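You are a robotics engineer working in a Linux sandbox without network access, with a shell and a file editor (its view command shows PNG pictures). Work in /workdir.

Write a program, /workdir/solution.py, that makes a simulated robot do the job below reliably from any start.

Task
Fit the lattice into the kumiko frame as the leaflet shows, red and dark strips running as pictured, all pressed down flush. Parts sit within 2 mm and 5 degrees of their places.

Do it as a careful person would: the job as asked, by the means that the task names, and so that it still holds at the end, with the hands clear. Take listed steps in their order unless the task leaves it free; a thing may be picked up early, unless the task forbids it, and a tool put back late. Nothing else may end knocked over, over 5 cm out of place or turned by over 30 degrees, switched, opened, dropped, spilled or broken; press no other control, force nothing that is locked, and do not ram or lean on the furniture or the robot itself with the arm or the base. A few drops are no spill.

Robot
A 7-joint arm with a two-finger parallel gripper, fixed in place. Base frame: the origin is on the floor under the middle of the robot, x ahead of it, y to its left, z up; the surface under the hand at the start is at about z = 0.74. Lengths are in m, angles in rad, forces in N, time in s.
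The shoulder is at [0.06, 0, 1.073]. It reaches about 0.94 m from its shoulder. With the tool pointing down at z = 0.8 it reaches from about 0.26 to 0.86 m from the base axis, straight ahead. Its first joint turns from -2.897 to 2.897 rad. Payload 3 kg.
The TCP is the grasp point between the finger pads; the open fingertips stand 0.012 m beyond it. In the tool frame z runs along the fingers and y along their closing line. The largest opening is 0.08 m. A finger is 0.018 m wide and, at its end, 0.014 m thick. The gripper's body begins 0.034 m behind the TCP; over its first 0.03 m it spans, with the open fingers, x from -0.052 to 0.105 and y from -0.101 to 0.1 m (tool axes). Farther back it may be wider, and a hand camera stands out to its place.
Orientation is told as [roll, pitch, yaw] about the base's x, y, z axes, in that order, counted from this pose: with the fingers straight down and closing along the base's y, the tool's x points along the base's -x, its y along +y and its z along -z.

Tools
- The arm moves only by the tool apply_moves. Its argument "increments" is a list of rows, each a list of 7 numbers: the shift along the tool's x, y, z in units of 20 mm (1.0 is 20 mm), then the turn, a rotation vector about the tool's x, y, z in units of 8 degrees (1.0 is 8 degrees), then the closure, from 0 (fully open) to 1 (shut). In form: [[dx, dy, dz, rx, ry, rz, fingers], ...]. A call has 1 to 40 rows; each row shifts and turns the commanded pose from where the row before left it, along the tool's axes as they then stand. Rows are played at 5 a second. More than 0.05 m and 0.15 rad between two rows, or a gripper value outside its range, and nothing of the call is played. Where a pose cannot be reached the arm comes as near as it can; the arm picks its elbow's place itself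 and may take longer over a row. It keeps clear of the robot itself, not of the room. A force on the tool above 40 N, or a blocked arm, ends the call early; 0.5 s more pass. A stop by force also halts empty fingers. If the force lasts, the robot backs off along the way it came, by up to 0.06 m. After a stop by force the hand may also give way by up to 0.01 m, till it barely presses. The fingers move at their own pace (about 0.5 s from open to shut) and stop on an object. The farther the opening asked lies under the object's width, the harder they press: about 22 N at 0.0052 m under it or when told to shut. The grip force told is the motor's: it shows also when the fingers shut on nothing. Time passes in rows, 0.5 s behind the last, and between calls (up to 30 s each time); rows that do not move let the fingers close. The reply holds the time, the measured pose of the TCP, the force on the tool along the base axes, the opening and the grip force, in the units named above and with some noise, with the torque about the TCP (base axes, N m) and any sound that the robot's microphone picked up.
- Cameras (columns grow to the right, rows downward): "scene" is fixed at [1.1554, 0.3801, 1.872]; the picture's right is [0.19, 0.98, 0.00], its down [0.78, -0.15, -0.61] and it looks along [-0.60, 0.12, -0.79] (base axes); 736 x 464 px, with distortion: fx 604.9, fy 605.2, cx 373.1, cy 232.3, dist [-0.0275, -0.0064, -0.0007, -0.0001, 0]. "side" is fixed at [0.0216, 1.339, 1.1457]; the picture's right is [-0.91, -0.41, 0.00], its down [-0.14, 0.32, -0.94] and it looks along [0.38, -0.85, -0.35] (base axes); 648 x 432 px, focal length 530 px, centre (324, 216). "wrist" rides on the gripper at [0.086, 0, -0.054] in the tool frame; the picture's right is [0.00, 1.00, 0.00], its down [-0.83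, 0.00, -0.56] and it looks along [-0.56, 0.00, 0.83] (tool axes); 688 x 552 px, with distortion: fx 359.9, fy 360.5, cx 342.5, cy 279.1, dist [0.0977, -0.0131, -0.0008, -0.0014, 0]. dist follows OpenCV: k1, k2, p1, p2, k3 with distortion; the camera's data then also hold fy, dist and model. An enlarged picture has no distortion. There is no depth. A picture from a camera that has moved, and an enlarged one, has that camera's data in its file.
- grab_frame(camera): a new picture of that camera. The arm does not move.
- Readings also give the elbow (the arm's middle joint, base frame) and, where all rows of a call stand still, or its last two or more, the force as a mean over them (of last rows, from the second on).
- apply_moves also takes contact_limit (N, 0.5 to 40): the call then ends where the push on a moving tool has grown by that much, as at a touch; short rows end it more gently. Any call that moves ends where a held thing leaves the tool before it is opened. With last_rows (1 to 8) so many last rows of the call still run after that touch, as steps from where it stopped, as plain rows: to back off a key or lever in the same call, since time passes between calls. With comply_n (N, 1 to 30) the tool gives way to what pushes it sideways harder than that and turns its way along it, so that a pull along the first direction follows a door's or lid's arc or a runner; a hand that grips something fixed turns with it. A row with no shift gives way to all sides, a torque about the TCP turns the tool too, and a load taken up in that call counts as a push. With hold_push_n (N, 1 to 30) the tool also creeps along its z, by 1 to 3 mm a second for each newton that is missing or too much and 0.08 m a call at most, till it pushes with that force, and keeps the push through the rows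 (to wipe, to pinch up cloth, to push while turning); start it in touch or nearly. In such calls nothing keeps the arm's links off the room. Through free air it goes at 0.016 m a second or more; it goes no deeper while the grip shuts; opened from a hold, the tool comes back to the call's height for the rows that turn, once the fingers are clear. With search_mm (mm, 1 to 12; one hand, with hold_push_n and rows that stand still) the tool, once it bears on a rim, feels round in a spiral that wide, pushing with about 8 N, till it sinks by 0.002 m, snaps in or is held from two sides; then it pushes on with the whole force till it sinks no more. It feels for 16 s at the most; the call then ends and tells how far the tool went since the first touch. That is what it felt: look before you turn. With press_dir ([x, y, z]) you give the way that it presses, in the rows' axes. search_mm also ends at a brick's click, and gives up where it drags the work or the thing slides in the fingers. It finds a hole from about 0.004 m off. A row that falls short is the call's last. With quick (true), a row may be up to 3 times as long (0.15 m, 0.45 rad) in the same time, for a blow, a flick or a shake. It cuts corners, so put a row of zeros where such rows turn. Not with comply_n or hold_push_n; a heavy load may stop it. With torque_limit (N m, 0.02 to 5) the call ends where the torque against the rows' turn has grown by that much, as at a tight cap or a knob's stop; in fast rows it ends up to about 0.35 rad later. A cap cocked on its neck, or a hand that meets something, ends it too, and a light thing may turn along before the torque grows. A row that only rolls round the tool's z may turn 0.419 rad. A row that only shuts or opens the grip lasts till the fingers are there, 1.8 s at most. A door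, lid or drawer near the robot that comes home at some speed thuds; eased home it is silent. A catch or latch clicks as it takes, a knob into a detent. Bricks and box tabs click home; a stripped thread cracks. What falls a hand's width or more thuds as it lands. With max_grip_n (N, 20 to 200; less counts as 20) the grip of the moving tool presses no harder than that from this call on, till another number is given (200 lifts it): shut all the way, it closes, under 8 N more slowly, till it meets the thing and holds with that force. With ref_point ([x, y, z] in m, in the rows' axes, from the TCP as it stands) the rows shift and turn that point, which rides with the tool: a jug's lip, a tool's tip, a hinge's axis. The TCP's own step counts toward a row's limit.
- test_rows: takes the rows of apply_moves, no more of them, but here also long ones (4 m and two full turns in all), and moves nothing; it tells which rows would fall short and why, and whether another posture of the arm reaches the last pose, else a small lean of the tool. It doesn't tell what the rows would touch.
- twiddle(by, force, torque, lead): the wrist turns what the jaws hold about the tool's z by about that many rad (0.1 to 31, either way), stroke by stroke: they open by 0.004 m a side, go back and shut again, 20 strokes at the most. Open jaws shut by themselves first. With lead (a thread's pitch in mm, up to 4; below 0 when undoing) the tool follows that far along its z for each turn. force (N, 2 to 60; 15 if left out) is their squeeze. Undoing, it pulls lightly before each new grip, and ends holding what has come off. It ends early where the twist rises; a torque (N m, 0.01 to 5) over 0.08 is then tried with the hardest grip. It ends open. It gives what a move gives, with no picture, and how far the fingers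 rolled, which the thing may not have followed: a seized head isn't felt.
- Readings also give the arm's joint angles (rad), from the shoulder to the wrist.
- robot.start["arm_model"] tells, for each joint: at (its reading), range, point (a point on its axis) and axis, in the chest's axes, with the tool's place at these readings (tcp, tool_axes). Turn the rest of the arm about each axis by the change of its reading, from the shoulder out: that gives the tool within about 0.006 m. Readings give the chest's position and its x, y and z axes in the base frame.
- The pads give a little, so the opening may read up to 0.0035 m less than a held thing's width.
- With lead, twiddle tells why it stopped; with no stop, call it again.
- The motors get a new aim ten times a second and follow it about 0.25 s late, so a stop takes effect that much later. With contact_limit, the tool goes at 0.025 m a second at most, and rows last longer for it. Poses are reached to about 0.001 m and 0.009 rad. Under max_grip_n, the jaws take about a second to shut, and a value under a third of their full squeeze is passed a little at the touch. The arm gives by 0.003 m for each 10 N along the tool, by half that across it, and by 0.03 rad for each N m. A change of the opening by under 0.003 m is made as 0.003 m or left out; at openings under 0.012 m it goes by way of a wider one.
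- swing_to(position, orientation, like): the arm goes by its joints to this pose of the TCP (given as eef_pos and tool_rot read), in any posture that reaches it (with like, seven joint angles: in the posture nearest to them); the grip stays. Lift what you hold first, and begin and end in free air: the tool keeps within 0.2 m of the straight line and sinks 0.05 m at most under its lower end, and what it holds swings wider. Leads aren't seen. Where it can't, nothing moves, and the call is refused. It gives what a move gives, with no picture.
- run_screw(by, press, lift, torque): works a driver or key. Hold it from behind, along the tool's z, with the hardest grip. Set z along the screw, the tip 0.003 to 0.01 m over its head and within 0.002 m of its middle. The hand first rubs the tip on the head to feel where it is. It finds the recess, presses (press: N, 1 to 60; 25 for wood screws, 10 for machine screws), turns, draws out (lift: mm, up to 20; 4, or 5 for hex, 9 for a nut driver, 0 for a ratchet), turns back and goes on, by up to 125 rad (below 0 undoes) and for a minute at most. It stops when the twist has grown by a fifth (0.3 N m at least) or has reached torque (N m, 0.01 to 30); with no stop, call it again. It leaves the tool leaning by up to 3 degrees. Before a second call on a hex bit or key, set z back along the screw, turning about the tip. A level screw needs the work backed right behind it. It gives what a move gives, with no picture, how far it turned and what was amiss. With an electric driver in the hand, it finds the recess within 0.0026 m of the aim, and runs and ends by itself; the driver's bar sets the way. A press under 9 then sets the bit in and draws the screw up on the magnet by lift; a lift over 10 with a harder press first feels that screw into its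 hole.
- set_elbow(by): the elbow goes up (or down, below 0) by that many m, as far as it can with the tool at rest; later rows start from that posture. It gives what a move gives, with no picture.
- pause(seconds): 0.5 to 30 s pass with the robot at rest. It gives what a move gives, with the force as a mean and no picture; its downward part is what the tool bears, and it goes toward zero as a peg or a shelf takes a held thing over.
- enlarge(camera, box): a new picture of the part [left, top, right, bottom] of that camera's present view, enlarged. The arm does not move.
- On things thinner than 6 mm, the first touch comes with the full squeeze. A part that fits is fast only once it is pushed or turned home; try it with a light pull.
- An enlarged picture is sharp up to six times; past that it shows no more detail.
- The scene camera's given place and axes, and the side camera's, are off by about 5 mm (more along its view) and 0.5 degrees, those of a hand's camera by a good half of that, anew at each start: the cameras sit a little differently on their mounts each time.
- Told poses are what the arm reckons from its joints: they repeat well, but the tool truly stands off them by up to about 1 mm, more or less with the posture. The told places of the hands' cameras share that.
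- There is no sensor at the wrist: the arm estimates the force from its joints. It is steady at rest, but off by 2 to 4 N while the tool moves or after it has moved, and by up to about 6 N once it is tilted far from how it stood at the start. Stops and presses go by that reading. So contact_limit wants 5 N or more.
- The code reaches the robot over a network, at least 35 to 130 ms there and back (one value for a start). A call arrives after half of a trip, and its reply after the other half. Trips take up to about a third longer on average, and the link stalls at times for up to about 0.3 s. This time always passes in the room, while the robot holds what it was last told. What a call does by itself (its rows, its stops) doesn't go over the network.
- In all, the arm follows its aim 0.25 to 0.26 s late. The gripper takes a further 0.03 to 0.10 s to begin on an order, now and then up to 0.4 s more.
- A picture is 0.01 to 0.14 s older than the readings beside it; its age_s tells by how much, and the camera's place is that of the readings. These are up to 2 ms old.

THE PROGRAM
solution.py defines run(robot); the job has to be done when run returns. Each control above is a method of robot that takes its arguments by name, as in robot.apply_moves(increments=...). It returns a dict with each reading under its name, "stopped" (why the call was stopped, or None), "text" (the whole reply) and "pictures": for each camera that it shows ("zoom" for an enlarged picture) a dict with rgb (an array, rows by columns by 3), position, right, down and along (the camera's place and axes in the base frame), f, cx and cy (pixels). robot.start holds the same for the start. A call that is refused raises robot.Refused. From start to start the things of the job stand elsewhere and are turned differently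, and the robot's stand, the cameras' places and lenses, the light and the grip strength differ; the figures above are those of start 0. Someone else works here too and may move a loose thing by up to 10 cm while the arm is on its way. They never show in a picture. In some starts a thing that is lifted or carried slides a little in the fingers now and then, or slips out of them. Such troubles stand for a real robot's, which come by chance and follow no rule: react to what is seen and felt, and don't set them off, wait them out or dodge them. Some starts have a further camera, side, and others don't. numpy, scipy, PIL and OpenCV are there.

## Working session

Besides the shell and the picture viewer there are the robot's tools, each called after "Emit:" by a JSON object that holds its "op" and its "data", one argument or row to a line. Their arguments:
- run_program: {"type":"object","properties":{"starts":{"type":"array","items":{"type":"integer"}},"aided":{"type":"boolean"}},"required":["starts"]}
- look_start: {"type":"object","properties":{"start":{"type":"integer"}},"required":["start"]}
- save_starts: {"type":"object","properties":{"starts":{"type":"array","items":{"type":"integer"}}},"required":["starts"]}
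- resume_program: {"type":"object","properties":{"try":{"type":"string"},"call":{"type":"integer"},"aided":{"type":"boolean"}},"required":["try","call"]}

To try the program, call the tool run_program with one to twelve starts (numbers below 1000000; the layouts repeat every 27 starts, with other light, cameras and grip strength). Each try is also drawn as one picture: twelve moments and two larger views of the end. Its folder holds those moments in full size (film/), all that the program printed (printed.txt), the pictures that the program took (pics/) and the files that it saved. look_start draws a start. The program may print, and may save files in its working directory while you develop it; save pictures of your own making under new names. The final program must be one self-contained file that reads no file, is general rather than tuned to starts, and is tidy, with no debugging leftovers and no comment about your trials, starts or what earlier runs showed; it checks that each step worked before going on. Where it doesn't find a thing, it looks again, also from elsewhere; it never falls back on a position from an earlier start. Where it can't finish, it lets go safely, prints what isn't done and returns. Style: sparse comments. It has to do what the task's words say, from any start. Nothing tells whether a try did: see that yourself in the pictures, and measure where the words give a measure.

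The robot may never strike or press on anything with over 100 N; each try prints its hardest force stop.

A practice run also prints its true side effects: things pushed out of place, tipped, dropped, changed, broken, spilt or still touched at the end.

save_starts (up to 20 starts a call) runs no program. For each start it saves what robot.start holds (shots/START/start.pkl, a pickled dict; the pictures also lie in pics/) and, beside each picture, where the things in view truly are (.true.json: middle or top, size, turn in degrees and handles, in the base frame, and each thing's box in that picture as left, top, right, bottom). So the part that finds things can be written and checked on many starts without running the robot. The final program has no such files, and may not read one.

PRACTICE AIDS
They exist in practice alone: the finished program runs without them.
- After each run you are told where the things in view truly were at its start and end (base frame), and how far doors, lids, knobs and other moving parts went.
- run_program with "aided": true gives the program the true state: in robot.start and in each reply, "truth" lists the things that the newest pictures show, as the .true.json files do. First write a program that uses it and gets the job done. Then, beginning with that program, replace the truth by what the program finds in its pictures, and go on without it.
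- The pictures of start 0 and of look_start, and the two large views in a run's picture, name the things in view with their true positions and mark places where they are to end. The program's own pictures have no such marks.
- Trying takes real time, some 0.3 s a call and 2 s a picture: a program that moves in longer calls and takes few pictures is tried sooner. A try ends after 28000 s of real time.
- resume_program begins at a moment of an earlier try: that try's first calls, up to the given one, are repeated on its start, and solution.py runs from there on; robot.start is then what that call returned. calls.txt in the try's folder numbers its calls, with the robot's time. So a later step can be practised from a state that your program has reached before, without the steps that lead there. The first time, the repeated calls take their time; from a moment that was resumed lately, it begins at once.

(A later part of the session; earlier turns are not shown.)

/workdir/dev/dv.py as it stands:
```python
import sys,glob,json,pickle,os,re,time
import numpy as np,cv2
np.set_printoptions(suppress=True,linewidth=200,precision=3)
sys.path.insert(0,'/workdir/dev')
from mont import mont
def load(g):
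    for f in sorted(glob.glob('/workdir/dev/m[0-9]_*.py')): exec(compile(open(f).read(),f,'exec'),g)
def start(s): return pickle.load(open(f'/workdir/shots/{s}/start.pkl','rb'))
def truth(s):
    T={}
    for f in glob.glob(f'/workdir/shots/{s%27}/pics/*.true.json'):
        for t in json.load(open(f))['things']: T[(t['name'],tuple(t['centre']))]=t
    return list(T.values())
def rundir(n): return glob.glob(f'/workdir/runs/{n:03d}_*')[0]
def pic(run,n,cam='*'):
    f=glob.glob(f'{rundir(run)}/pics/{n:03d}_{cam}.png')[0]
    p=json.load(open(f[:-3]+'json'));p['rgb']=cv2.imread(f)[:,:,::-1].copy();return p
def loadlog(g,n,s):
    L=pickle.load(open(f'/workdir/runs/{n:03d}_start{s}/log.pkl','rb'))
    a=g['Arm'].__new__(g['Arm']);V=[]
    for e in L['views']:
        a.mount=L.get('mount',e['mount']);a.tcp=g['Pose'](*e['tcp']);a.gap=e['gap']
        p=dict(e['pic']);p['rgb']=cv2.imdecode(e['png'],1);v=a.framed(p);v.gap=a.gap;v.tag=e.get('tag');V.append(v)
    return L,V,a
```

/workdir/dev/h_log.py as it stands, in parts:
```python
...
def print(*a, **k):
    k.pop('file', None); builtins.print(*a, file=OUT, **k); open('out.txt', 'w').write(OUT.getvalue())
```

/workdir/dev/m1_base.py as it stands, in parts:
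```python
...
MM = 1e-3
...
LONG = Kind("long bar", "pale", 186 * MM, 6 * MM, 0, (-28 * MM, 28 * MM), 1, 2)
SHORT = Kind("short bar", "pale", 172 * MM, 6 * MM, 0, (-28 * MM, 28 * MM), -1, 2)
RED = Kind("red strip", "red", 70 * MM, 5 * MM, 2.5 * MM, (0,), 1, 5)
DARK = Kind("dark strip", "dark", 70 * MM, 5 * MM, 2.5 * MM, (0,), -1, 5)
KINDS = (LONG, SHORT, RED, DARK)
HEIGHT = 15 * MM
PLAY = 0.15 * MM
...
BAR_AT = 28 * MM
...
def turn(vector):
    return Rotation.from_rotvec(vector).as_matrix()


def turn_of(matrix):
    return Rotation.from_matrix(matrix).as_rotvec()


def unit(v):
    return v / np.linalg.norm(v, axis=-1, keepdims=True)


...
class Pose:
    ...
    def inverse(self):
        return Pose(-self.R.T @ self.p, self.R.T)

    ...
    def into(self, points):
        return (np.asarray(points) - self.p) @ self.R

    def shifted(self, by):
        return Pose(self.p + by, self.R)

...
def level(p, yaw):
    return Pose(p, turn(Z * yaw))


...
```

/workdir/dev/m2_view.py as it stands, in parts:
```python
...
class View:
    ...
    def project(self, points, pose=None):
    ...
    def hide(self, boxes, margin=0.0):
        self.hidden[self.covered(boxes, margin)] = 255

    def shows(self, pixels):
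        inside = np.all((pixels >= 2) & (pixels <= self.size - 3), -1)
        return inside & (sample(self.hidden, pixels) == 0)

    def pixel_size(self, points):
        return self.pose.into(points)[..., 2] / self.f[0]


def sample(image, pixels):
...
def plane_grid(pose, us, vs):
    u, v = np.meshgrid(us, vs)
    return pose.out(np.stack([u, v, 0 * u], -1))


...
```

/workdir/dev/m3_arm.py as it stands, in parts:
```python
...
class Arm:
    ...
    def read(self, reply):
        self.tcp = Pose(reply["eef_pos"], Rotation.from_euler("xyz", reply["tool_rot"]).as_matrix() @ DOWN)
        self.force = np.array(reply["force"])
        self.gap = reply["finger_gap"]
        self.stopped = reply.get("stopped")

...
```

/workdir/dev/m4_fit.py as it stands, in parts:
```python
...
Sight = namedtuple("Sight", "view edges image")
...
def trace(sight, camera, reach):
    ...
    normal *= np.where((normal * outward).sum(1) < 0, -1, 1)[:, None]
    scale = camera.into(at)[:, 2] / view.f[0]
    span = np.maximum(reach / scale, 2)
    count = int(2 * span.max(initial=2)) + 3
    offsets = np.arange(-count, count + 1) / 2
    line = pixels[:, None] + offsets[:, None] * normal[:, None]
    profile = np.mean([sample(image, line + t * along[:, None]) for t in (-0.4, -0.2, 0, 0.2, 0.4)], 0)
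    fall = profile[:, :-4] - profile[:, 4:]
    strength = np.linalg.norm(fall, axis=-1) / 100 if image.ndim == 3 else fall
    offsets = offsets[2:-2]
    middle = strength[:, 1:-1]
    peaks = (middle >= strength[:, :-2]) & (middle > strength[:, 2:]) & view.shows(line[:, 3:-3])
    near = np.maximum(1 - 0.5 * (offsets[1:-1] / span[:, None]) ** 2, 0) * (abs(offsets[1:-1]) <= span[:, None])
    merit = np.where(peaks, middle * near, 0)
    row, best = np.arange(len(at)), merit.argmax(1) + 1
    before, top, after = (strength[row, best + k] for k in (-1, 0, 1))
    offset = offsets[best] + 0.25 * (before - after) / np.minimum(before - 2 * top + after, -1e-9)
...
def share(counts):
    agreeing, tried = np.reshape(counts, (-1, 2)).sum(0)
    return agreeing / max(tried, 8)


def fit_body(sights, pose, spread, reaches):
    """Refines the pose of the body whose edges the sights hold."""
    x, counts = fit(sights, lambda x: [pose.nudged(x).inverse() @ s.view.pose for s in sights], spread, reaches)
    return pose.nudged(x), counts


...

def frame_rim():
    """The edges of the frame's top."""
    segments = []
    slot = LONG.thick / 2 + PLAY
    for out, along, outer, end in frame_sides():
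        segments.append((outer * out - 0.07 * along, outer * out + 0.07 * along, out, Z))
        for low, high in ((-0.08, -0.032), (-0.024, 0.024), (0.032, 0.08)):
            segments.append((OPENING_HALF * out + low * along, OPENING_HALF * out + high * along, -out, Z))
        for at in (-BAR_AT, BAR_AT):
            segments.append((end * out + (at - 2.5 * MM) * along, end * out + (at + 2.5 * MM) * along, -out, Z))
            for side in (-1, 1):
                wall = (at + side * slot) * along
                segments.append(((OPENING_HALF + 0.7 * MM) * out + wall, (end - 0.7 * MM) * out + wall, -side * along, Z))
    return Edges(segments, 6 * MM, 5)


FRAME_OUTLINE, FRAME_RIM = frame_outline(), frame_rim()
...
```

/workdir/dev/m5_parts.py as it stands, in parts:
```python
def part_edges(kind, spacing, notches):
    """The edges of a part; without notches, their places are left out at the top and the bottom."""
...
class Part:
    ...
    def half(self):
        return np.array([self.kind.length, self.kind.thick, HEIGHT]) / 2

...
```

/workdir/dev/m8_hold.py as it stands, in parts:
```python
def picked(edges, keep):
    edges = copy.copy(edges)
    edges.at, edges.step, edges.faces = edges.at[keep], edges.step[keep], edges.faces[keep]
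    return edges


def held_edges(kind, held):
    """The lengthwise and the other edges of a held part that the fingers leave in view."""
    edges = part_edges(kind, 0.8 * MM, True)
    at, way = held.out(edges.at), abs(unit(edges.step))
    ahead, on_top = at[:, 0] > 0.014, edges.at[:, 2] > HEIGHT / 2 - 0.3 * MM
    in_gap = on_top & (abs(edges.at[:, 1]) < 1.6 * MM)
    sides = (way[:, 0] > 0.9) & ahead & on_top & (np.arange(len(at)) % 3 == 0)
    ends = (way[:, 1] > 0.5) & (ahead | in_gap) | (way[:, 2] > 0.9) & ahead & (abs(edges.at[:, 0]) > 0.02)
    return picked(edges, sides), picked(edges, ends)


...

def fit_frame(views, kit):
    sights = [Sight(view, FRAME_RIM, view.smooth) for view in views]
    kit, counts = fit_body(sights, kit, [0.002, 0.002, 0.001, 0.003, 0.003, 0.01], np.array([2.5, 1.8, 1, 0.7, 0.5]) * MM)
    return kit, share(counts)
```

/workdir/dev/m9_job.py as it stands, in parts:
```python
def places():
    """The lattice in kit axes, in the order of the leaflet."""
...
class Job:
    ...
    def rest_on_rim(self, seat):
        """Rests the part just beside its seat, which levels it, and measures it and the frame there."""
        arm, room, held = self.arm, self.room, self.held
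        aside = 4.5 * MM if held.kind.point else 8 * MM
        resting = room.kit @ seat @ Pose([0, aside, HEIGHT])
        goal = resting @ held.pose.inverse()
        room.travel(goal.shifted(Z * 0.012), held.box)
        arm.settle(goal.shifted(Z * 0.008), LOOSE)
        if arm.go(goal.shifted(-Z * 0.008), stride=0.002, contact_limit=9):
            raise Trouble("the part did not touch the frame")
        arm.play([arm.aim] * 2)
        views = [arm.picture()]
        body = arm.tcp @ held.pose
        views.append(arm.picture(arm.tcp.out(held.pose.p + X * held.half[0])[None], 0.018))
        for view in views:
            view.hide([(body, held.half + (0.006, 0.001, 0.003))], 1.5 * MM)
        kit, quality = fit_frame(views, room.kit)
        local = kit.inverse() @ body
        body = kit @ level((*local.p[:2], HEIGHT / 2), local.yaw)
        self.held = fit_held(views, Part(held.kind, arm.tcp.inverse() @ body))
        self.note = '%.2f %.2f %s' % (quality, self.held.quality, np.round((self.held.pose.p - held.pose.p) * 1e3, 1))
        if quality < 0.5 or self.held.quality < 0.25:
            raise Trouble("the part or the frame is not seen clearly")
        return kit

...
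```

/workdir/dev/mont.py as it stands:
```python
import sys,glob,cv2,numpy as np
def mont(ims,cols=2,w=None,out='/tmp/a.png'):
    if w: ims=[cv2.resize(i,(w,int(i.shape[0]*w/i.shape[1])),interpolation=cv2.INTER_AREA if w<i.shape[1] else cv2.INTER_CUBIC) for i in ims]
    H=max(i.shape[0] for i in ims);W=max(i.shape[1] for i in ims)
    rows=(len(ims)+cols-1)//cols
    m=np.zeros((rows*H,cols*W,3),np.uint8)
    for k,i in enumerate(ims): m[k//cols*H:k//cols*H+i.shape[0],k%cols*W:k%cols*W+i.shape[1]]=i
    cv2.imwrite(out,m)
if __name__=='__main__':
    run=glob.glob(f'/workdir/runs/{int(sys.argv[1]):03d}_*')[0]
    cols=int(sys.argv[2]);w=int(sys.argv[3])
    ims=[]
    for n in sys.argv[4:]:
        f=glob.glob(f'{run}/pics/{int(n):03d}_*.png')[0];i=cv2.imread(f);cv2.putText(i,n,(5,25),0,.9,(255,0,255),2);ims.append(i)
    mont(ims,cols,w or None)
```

View /tmp/a.png

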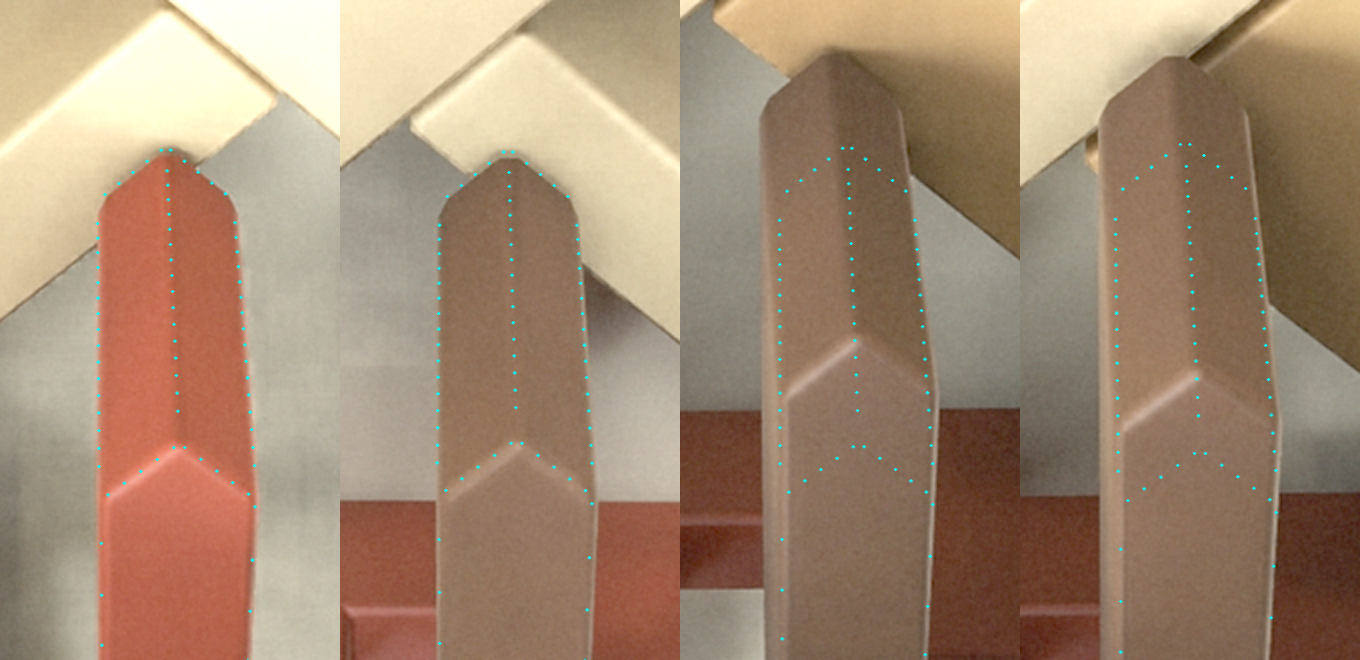

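```bash
cd /workdir/dev; python3 - <<'E'
s=open('m8_hold.py').read()
a=s.index("def held_edges");b=s.index("def fit_frame")
s=s[:a]+'''def held_edges(part):
    """Groups of a held part's edges that the fingers leave in view."""
    edges = part_edges(part.kind, 0.7 * MM, True)
    at, way = part.pose.out(edges.at), abs(unit(edges.step))
    ahead, on_top = at[:, 0] > 0.014, edges.at[:, 2] > HEIGHT / 2 - 0.3 * MM
    at_end, sparse = abs(edges.at[:, 0]) > part.half[0] - 3 * MM, np.arange(len(at)) % 3 == 0
    across = way[:, 1] > 0.5
    sides = ahead & sparse & ((way[:, 0] > 0.9) & on_top | (way[:, 2] > 0.9) & at_end)
    foot = ahead & across & at_end & ~on_top
    tops = across & on_top & (ahead | (abs(edges.at[:, 1]) < 1.7 * MM))
    return [picked(edges, keep) for keep in (sides, foot, tops)]


def support(views, edges, pose, shifts):
    """For each shift of a body, how clearly its edges show in the views."""
    total, count = 0, 1
    for view in views:
        at = pose.out(edges.at + shifts[:, None])
        pixels = view.project(at)
        along = view.project(at + edges.step @ pose.R.T) - pixels
        step = unit(along[..., ::-1] * (1, -1) + 1e-9) * np.maximum(0.2 * MM / view.pixel_size(at), 1)[..., None]
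        a, b = (np.sqrt(sample(view.smooth, pixels + side * step)) for side in (1, -1))
        seen = view.shows(pixels)
        total, count = total + (np.tanh(np.linalg.norm(a - b, axis=-1)) * seen).sum(1), count + seen.sum(1)
    return total / count


def fit_held(views, part):
    """Where a part that rests level sits in the hand, and how well that fits the views."""
    tcp, groups = views[0].tcp, held_edges(part)
    bare = [copy.copy(view) for view in views]
    for view in bare:
        view.hidden = 0 * view.hidden
    shifts = plane_grid(Pose(), np.arange(-12, 12, 0.2) * MM, np.arange(-2.4, 2.5, 0.2) * MM).reshape(-1, 3)
    score = np.prod([support(bare, edges, tcp @ part.pose, shifts) for edges in groups], 0)
    guess = part.pose @ Pose(shifts[np.argmax(score * (1 - 15 * abs(shifts[:, 0])))])
    sights = [Sight(view, edges, view.smooth) for edges in held_edges(Part(part.kind, guess)) for view in bare]
    pose, counts = fit_body(sights, tcp @ guess, [0.0005, 0.0005, 0.0001, 0.003, 0.002, YS], np.array([0.6, 0.5, 0.4]) * MM)
    return Part(part.kind, tcp.inverse() @ pose, min(share(group) for group in np.split(counts, 3)))


YS = 0.002


'''+s[b:]
open('m8_hold.py','w').write(s)
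s=open('m4_fit.py').read()
s=s.replace("strength = np.linalg.norm(fall, axis=-1) / 100 if image.ndim == 3 else fall","""strength = fall
    if image.ndim == 3:
        strength = np.linalg.norm(fall, axis=-1) / np.sqrt(100 * profile.mean((1, 2))[:, None] + 500)""")
open('m4_fit.py','w').write(s)
E
cat > t_held.py <<'E'
from dv import *
load(globals())
def rests(V): return [i for i in range(len(V)-1) if V[i+1].dist is None and V[i].dist is not None and V[i].gap<.007]
if __name__=='__main__':
  n,s=map(int,sys.argv[1].split(':'));L,V,a=loadlog(globals(),n,s);kit0=Pose(*L['kit'])
  ims=[];R=rests(V);show=[int(x) for x in sys.argv[2:]]
  for j,i in enumerate(R):
    views=V[i:i+2];tcp=views[0].tcp;z=tcp.p[2]-kit0.p[2]+HEIGHT/2-HEIGHT
    kind=(LONG if abs(np.cos(tcp.yaw-kit0.yaw))>.9 else SHORT) if views[0].gap>.0047 else RED if z<.0052 else DARK
    held=Part(kind,Pose([0 if kind.point else .075-kind.length/2,0,.011],turn(Y*np.pi)));body=tcp@held.pose
    for view in views: view.hide([(body, held.half + (0.006, 0.001, 0.003))], 1.5 * MM)
    kit,q=fit_frame(views,kit0);local=kit.inverse()@body;body=kit@level((*local.p[:2],HEIGHT/2),local.yaw)
    out=[]
    for YS in (.01,.002):
        h=fit_held(views,Part(kind,tcp.inverse()@body));out.append(turn_of(h.pose.R@turn(Y*np.pi))[2]*1e3)
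    print(i,kind.name[:5],np.round((kit0.inverse()@kit).p*1e3,2),np.round(turn_of(kit0.R.T@kit.R)*1e3,1),'%.2f'%q,'held',np.round(h.pose.p*1e3,2),np.round(out,1),'%.2f'%h.quality)
    if i in show:
        v=views[-1];im=(255*np.clip(v.rgb[:,:,::-1]/190,0,1)**.6).astype(np.uint8)
        c=v.project((tcp@h.pose).out([h.half[0]*np.sign(h.pose.R[0,0]),0,0])).astype(int);x0,y0=c[0]-85,max(c[1]-150,0)
        im=cv2.resize(im[y0:y0+330,x0:x0+170],None,fx=2,fy=2,interpolation=cv2.INTER_CUBIC)
        for P,c in [((tcp@h.pose).out(E.at),(255,255,0)) for E in held_edges(h)]+[(kit.out(FRAME_RIM.at),(0,0,255))]:
            for u in v.project(P): cv2.circle(im,tuple(np.round(((u-(x0,y0))*2+.5)*8).astype(int)),8,c,-1,cv2.LINE_AA,3)
        ims.append(im)
  if ims: mont(ims,4)
E
rm -f /tmp/a.png; time python3 t_held.py 16:19 27 34 101 110
```

```text
16 long  [-0.79 -0.16  0.27] [ 0.9 -1.9  2. ] 0.96 held [-19.17  -0.48  10.47] [-4.7 -2.5] 0.92
27 long  [-0.26  0.09 -0.01] [-0.8  0.8  1.5] 0.94 held [-18.09  -0.4   10.64] [-6.3 -3.5] 0.87
34 short [-0.12  0.29  0.15] [-0.5  0.8  2.6] 0.89 held [-11.    -0.74  10.37] [-0.3 -0.2] 0.92
45 short [ 0.06  0.11 -0.04] [-0.2  1.7  1.7] 0.86 held [-0.35 -0.65 10.7 ] [1.2 0.5] 0.00
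52 dark  [-0.5   0.15  0.25] [ 3.1 -2.   1.7] 0.92 held [-1.12  0.1   9.53] [-10.3  -0.2] 0.69
59 dark  [-0.39 -0.41  0.58] [0.5 1.2 2.7] 0.88 held [-1.47 -0.1  10.93] [4.5 0.4] 0.69
66 dark  [ 0.67 -0.51  0.61] [0.9 0.9 0.8] 0.87 held [ 0.09 -0.84  9.85] [3.7 0.4] 0.62
73 dark  [-0.09  0.32  0.37] [-1.2  0.   1.4] 0.80 held [ 0.42  0.21 10.29] [0.6 0. ] 0.88
80 dark  [-0.27  0.26  0.15] [-0.8 -1.   1.1] 0.79 held [ 0.09 -0.69 10.4 ] [-0.4  0. ] 0.88
87 dark  [-0.22  0.37  0.25] [1.1 1.1 0.1] 0.84 held [-1.69 -0.77 13.67] [-0.4  0.4] 0.76
94 dark  [-0.18 -0.1   0.25] [-0.  -2.1  1.2] 0.79 held [ 0.41 -0.73 13.86] [ 7.4 -0.1] 0.85
101 dark  [0.19 0.73 0.22] [-0.9  0.1  1.2] 0.95 held [-0.35 -0.22 13.09] [-4.1 -0.6] 0.57
104 dark  [ 0.08 -0.21  0.25] [-0.7  0.2  0.2] 0.85 held [-0.89  0.32 13.21] [0.2 0.1] 0.29
107 dark  [0.21 0.17 0.2 ] [3.5 0.6 4.1] 0.85 held [-0.78  0.15 12.83] [-2.5 -0.2] 0.51
110 dark  [0.18 0.09 0.25] [3.8 1.  5. ] 0.86 held [-0.78 -0.04 12.93] [5.2 0.1] 0.50
real	0m9.559s
user	0m8.754s
sys	0m1.218s
```

View /tmp/a.png

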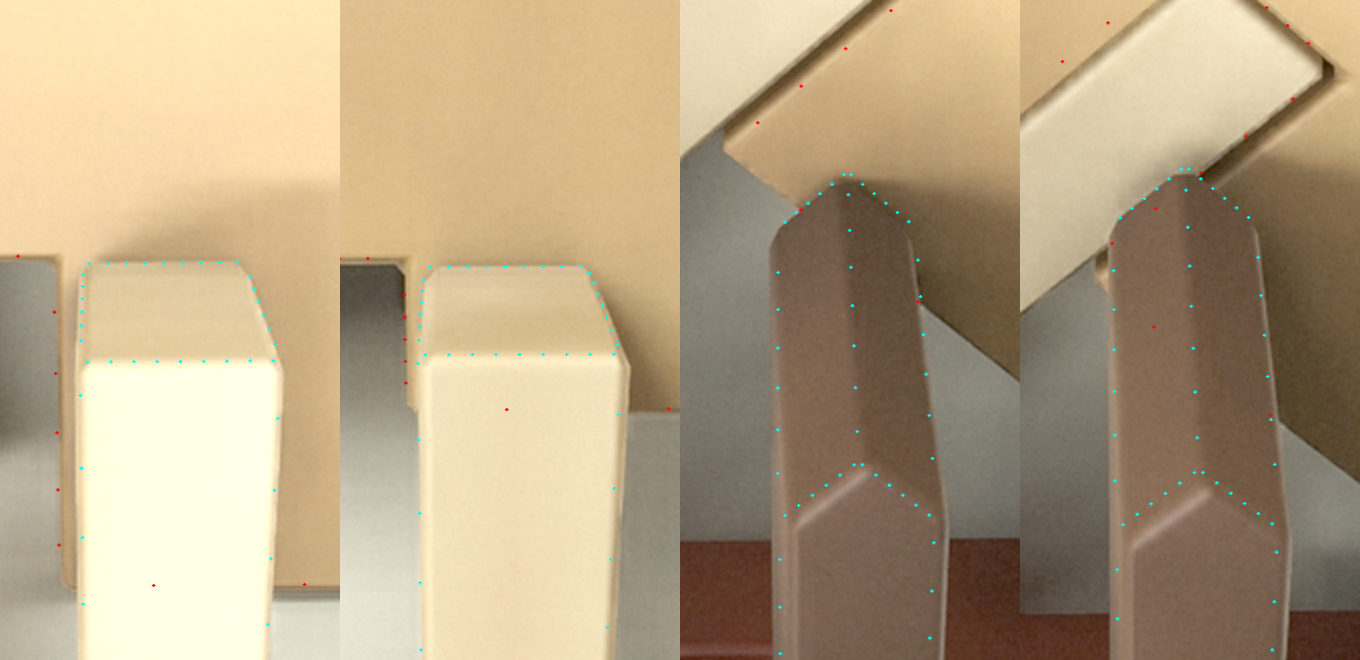

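```bash
cd /workdir/dev; python3 - <<'E'
s=open('m8_hold.py').read()
s=s.replace("""    sides = ahead & sparse & ((way[:, 0] > 0.9) & on_top | (way[:, 2] > 0.9) & at_end)
""","""    sides = sparse & ((way[:, 0] > 0.9) & on_top & (ahead | (at[:, 0] < -0.04)) | (way[:, 2] > 0.9) & at_end & ahead)
""")
s=s.replace("0.003, 0.002, YS]","0.02, 0.005, YS]")
s=s.replace("""def fit_frame(views, kit):
    sights = [Sight(view, FRAME_RIM, view.smooth) for view in views]
""","""def fit_frame(views, kit, bars):
    sights = [Sight(view, frame_rim(bars), view.smooth) for view in views]
""")
open('m8_hold.py','w').write(s)
s=open('m4_fit.py').read()
s=s.replace('''def frame_rim():
    """The edges of the frame's top."""
    segments = []
    slot = LONG.thick / 2 + PLAY
''','''def frame_rim(bars=()):
    """The edges of the frame's top, with those of the bars whose middles are given."""
    segments = []
    slot = LONG.thick / 2 + PLAY
    for middle in bars:
        aside = unit(middle * (1, 1, 0))
        along = np.cross(aside, Z)
        for side, (low, high) in itertools.product((-1, 1), ((-0.078, -0.034), (-0.022, 0.022), (0.034, 0.078))):
            edge = (BAR_AT + side * LONG.thick / 2) * aside
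            segments.append((edge + low * along, edge + high * along, side * aside, Z))
''')
s=s.replace("""        for at in (-BAR_AT, BAR_AT):
            segments.append((end""","""        for at in (-BAR_AT, BAR_AT):
            if any(at * along @ middle > 1e-4 for middle in bars):
                continue
            segments.append((end""")
open('m4_fit.py','w').write(s)
s=open('m9_job.py').read()
s=s.replace("kit, quality = fit_frame(views, room.kit)","kit, quality = fit_frame(views, room.kit, [room.kit.into(part.pose.p) for part in room.fitted[:4]])")
open('m9_job.py','w').write(s)
s=open('t_held.py').read()
s=s.replace("fit_frame(views,kit0)","fit_frame(views,kit0,[p.pose.p for p in places()[:min(j,4)]])").replace("kit.out(FRAME_RIM.at)","kit.out(frame_rim([p.pose.p for p in places()[:min(j,4)]]).at)")
s=s.replace("kind=(LONG if abs(np.cos(tcp.yaw-kit0.yaw))>.9 else SHORT) if views[0].gap>.0047 else RED if z<.0052 else DARK","kind=(LONG if abs(np.cos(tcp.yaw-kit0.yaw))>.9 else SHORT) if views[0].gap>.0047 else RED if z<.0122 else DARK")
s=s.replace("np.round(out,1),","np.round(out,1),np.round(turn_of(h.pose.R@turn(Y*np.pi))[:2]*1e3),")
s=s.replace("held=Part(kind,Pose([0 if kind.point else .075-kind.length/2,","held=Part(kind,Pose([0 if kind.point or i in OLD else .075-kind.length/2,").replace("def rests","OLD=()\ndef rests")
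open('t_held.py','w').write(s)
E
rm -f /tmp/a.png; time python3 t_held.py 16:19 45 52 101 110
```

```text
16 long  [-0.79 -0.16  0.27] [ 0.9 -1.9  2. ] 0.96 held [-19.18  -0.53  10.47] [-2.4 -1.9] [-4.  2.] 0.92
27 long  [-0.26  0.09  0.  ] [-0.9  0.6  1.4] 1.00 held [-18.07  -0.72  10.64] [-0.8 -0.5] [20.  6.] 0.87
34 short [-0.1   0.29  0.16] [-0.3  0.9  2.5] 1.00 held [-10.99  -0.83  10.35] [0.6 0.5] [ 3. -1.] 0.88
45 short [-0.05  0.09 -0.06] [0.1 0.3 2.7] 1.00 held [-0.36 -0.73 10.7 ] [2.2 1.6] [1. 1.] 0.00
52 red s [-0.28  0.36  0.4 ] [0.2 0.3 2.3] 1.00 held [-0.82  0.08  9.49] [0.9 0.3] [-6.  5.] 0.77
59 red s [0.1  0.35 0.29] [-1.   1.8  0.9] 0.92 held [-1.74 -0.06 11.36] [-0.3 -0.1] [-6.  4.] 0.91
66 red s [-0.29  0.39 -0.13] [1.9 1.8 2.2] 0.94 held [-0.6  -0.85 10.51] [1.8 0.7] [1. 0.] 0.75
73 red s [-0.06  0.42  0.19] [-0.3  0.9  1.6] 1.00 held [ 0.31  0.23 10.44] [-0.8 -0.2] [-2.  7.] 0.86
80 red s [-0.31  0.32  0.09] [ 0.1 -0.4  1.1] 1.00 held [-0.03 -0.67 10.54] [-1.1 -0.3] [-3. -3.] 0.88
87 dark  [-0.36  0.43  0.32] [-0.2 -0.3  1.7] 0.96 held [-1.55 -0.76 13.58] [0.8 0.3] [-4.  6.] 0.81
94 dark  [-0.24  0.42  0.14] [-1.  -0.4  1. ] 0.90 held [ 0.23 -0.73 14.11] [0.2 0.1] [-3.  1.] 0.86
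101 dark  [0.18 0.21 0.3 ] [-0.7  0.6  1.4] 0.98 held [-0.35 -0.17 12.96] [-3.5 -1. ] [27.  3.] 0.63
104 dark  [0.08 0.25 0.32] [-0.1  0.2  1. ] 0.98 held [-0.54  0.39 13.11] [-9.1 -0.7] [33.  5.] 0.38
107 dark  [0.2  0.29 0.19] [-0.1  0.4  1.2] 0.98 held [-0.74  0.08 13.04] [-1.4 -0. ] [13.  7.] 0.53
110 dark  [0.12 0.1  0.29] [-0.5  0.9  0.7] 0.98 held [-1.    0.03 13.15] [-10.2  -0.7] [33.  8.] 0.31
real	0m9.333s
user	0m8.681s
sys	0m1.101s
```

View /tmp/a.png

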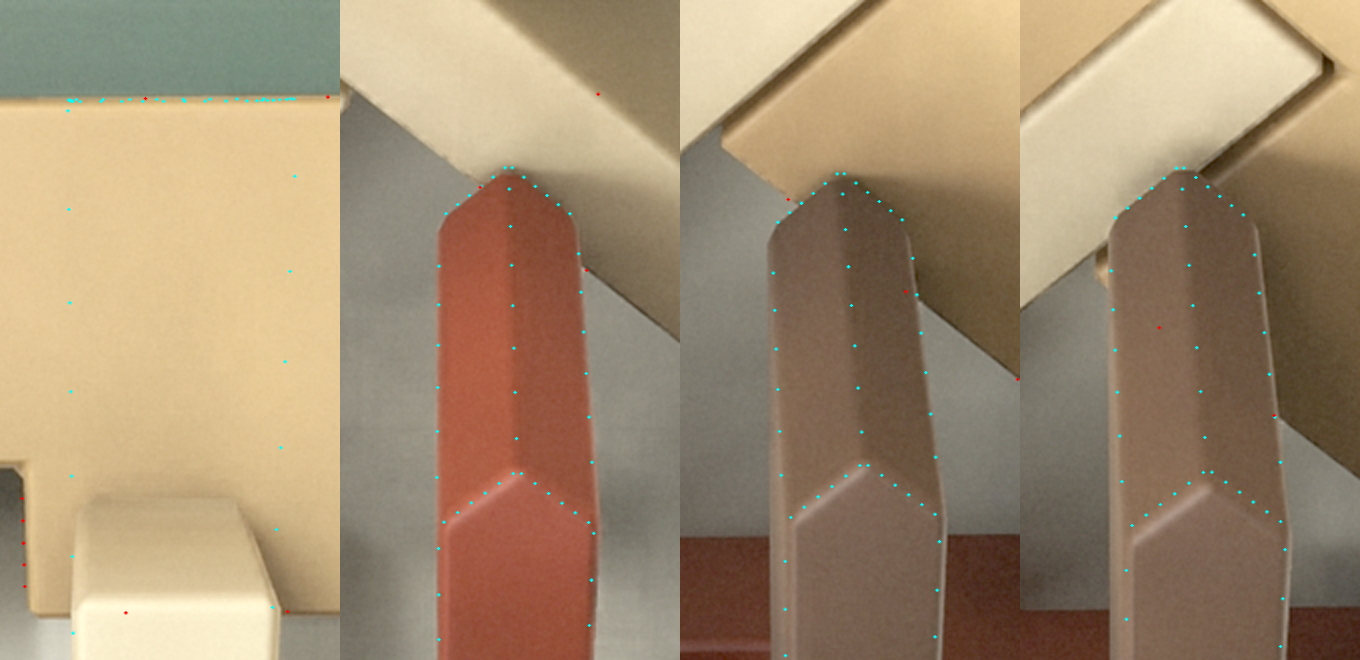

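```bash
cd /workdir/dev; python3 - <<'E'
s=open('m8_hold.py').read()
a=s.index("def held_edges");b=s.index("def fit_frame")
s=s[:a]+'''def held_edges(part, camera):
    """Groups of a held part's edges that the camera sees past the fingers; both poses are in the hand's axes."""
    edges = FINE[part.kind]
    at, way = part.pose.out(edges.at), abs(unit(edges.step))
    facing = (np.einsum("nkj,nj->nk", edges.faces, unit(part.pose.into(camera.p) - edges.at)) > 0).any(1)
    ahead, on_top = at[:, 0] > 0.016, edges.at[:, 2] > HEIGHT / 2 - 0.3 * MM
    at_end, sparse = abs(edges.at[:, 0]) > part.half[0] - 3 * MM, np.arange(len(at)) % 3 == 0
    across = way[:, 1] > 0.5
    sides = sparse & ((way[:, 0] > 0.9) & (ahead | on_top & (at[:, 0] < -0.04)) | (way[:, 2] > 0.9) & at_end & ahead)
    foot = ahead & across & at_end & ~on_top
    tops = across & on_top & (ahead | (abs(edges.at[:, 1]) < 1.7 * MM))
    return [picked(edges, keep & facing) for keep in (sides, foot, tops)]


def support(views, edges, pose, shifts):
    """For each shift of a body, how clearly its edges show in the views."""
    total, count = 0, 1
    for view in views:
        at = pose.out(edges.at) + shifts[:, None]
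        pixels = view.project(at)
        along = view.project(at[0] + edges.step @ pose.R.T) - pixels[0]
        step = unit(along[:, ::-1] * (1, -1) + 1e-9) * np.maximum(0.2 * MM / view.pixel_size(at[0]), 1)[:, None]
        a, b = (np.sqrt(sample(view.smooth, pixels + side * step)) for side in (1, -1))
        seen = view.shows(pixels)
        total, count = total + (np.tanh(np.linalg.norm(a - b, axis=-1)) * seen).sum(1), count + seen.sum(1)
    return total / count


def fit_held(views, part):
    """Where a part that rests level sits in the hand, and how well that fits the views."""
    tcp = views[0].tcp
    camera = tcp.inverse() @ views[0].pose
    bare = [copy.copy(view) for view in views]
    for view in bare:
        view.hidden = 0 * view.hidden
    best = Part(part.kind, part.pose, 0.0)
    for slid in (0, -4, 4, -8, 8, -12, 12):
        shifts = plane_grid(Pose(R=tcp.R), (slid + np.arange(-2.2, 2.3, 0.2)) * MM, np.arange(-2.4, 2.5, 0.2) * MM).reshape(-1, 3)
        options = []
        for roll in (0, -0.025, 0.025, -0.05, 0.05, -0.075, 0.075):
            rolled = Part(part.kind, part.pose @ Pose(R=turn(X * roll)))
            score = np.prod([support(bare, edges, tcp @ rolled.pose, shifts) for edges in held_edges(rolled, camera)], 0)
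            options.append((score.max() * (1 - abs(roll)), rolled.pose.shifted(shifts[score.argmax()] @ tcp.R)))
        guess = Part(part.kind, max(options, key=lambda option: option[0])[1])
        sights = [Sight(view, edges, view.smooth) for edges in held_edges(guess, camera) for view in bare]
        pose, counts = fit_body(sights, tcp @ guess.pose, [0.0005, 0.0005, 0.0001, 0.015, 0.005, YS], np.array([0.5, 0.4, 0.4]) * MM)
        quality = min(share(group) for group in np.split(counts, 3)) - 0.01 * abs(slid)
        if quality > best.quality:
            best = Part(part.kind, tcp.inverse() @ pose, quality)
        if best.quality > 0.65:
            break
    return best


YS = 0.002


'''+s[b:]
s="FINE = {kind: part_edges(kind, 0.7 * MM, True) for kind in KINDS}\n\n\n"+s
open('m8_hold.py','w').write(s)
s=open('t_held.py').read()
s=s.replace("held_edges(h)","held_edges(h,tcp.inverse()@v.pose)").replace("for YS in (.01,.002)","for YS in (.002,)").replace("c=v.project(","print(v.gap);c=v.project(")
open('t_held.py','w').write(s)
E
rm -f /tmp/a.png; time python3 t_held.py 16:19 45 101 104 110
```

```text
16 long  [-0.79 -0.16  0.27] [ 0.9 -1.9  2. ] 0.96 held [-19.16  -0.6   10.46] [-1.9] [12.  2.] 0.83
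27 long  [-0.26  0.09  0.  ] [-0.9  0.6  1.4] 1.00 held [-18.06  -0.73  10.64] [-0.6] [6. 6.] 0.89
34 short [-0.1   0.29  0.16] [-0.3  0.9  2.5] 1.00 held [-10.99  -0.82  10.35] [0.5] [ 2. -2.] 0.89
45 short [-0.05  0.09 -0.06] [0.1 0.3 2.7] 1.00 held [-12.11  -0.64  10.71] [0.] [-0.  3.] 0.44
0.0055
52 red s [-0.28  0.36  0.4 ] [0.2 0.3 2.3] 1.00 held [-0.82  0.07  9.49] [0.3] [-6.  5.] 0.77
59 red s [0.1  0.35 0.29] [-1.   1.8  0.9] 0.92 held [-1.74 -0.06 11.36] [-0.1] [-5.  4.] 0.91
66 red s [-0.29  0.39 -0.13] [1.9 1.8 2.2] 0.94 held [-0.61 -0.85 10.51] [0.7] [2. 0.] 0.75
73 red s [-0.06  0.42  0.19] [-0.3  0.9  1.6] 1.00 held [ 0.29  0.22 10.45] [-0.3] [-1.  7.] 0.86
80 red s [-0.31  0.32  0.09] [ 0.1 -0.4  1.1] 1.00 held [-0.04 -0.68 10.54] [-0.2] [-4. -3.] 0.88
87 dark  [-0.36  0.43  0.32] [-0.2 -0.3  1.7] 0.96 held [-1.54 -0.76 13.57] [0.2] [-4.  6.] 0.76
94 dark  [-0.24  0.42  0.14] [-1.  -0.4  1. ] 0.90 held [ 0.23 -0.73 14.11] [0.1] [-3.  1.] 0.86
101 dark  [0.18 0.21 0.3 ] [-0.7  0.6  1.4] 0.98 held [-0.54 -0.18 12.98] [-0.3] [59.  5.] 0.71
0.0039
104 dark  [0.08 0.25 0.32] [-0.1  0.2  1. ] 0.98 held [-0.64  0.38 13.12] [0.1] [54.  6.] 0.67
0.0039
107 dark  [0.2  0.29 0.19] [-0.1  0.4  1.2] 0.98 held [-0.79  0.12 13.03] [-0.1] [8. 7.] 0.56
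110 dark  [0.12 0.1  0.29] [-0.5  0.9  0.7] 0.98 held [-0.87  0.16 13.14] [-0.5] [39.  8.] 0.28
0.0039
real	0m8.605s
user	0m7.927s
sys	0m0.871s
```

View /tmp/a.png

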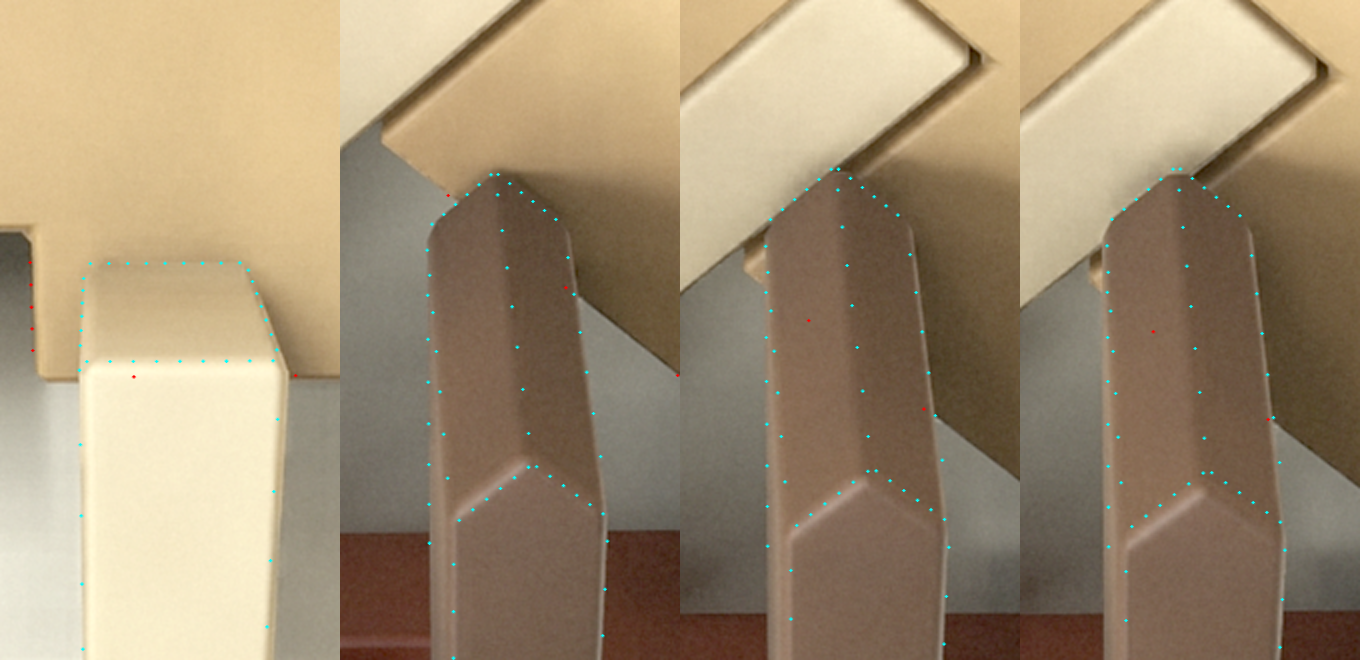

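```bash
cd /workdir; ls dev; wc -l dev/m*.py; cat dev/build.sh
```

```text
build.sh
dv.py
e1.py
e2.py
e3.py
e4.py
fitframe.py
h_ins.py
h_log.py
h_run.py
h_survey.py
m1_base.py
m2_view.py
m3_arm.py
m4_fit.py
m5_parts.py
m6_room.py
m7_grasp.py
m8_hold.py
m9_job.py
mont.py
t_cal.py
t_held.py
t_kit.py
t_parts.py
t_plan.py
x_core.py
   97 dev/m1_base.py
  105 dev/m2_view.py
  202 dev/m3_arm.py
  158 dev/m4_fit.py
  223 dev/m5_parts.py
  188 dev/m6_room.py
   75 dev/m7_grasp.py
   70 dev/m8_hold.py
  185 dev/m9_job.py
   15 dev/mont.py
 1318 total
#!/bin/bash
# build.sh [hook files...]: concatenates the modules (and dev-only hooks) into solution.py
cd /workdir/dev
python3 - "$@" <<'P'
import sys,glob
parts=[open(f).read().strip('\n') for f in sorted(glob.glob('m[0-9]_*.py'))+sys.argv[1:]]
open('../solution.py','w').write('\n\n\n'.join(parts)+'\n')
P
python3 -m py_compile ../solution.py && wc -l ../solution.py
```

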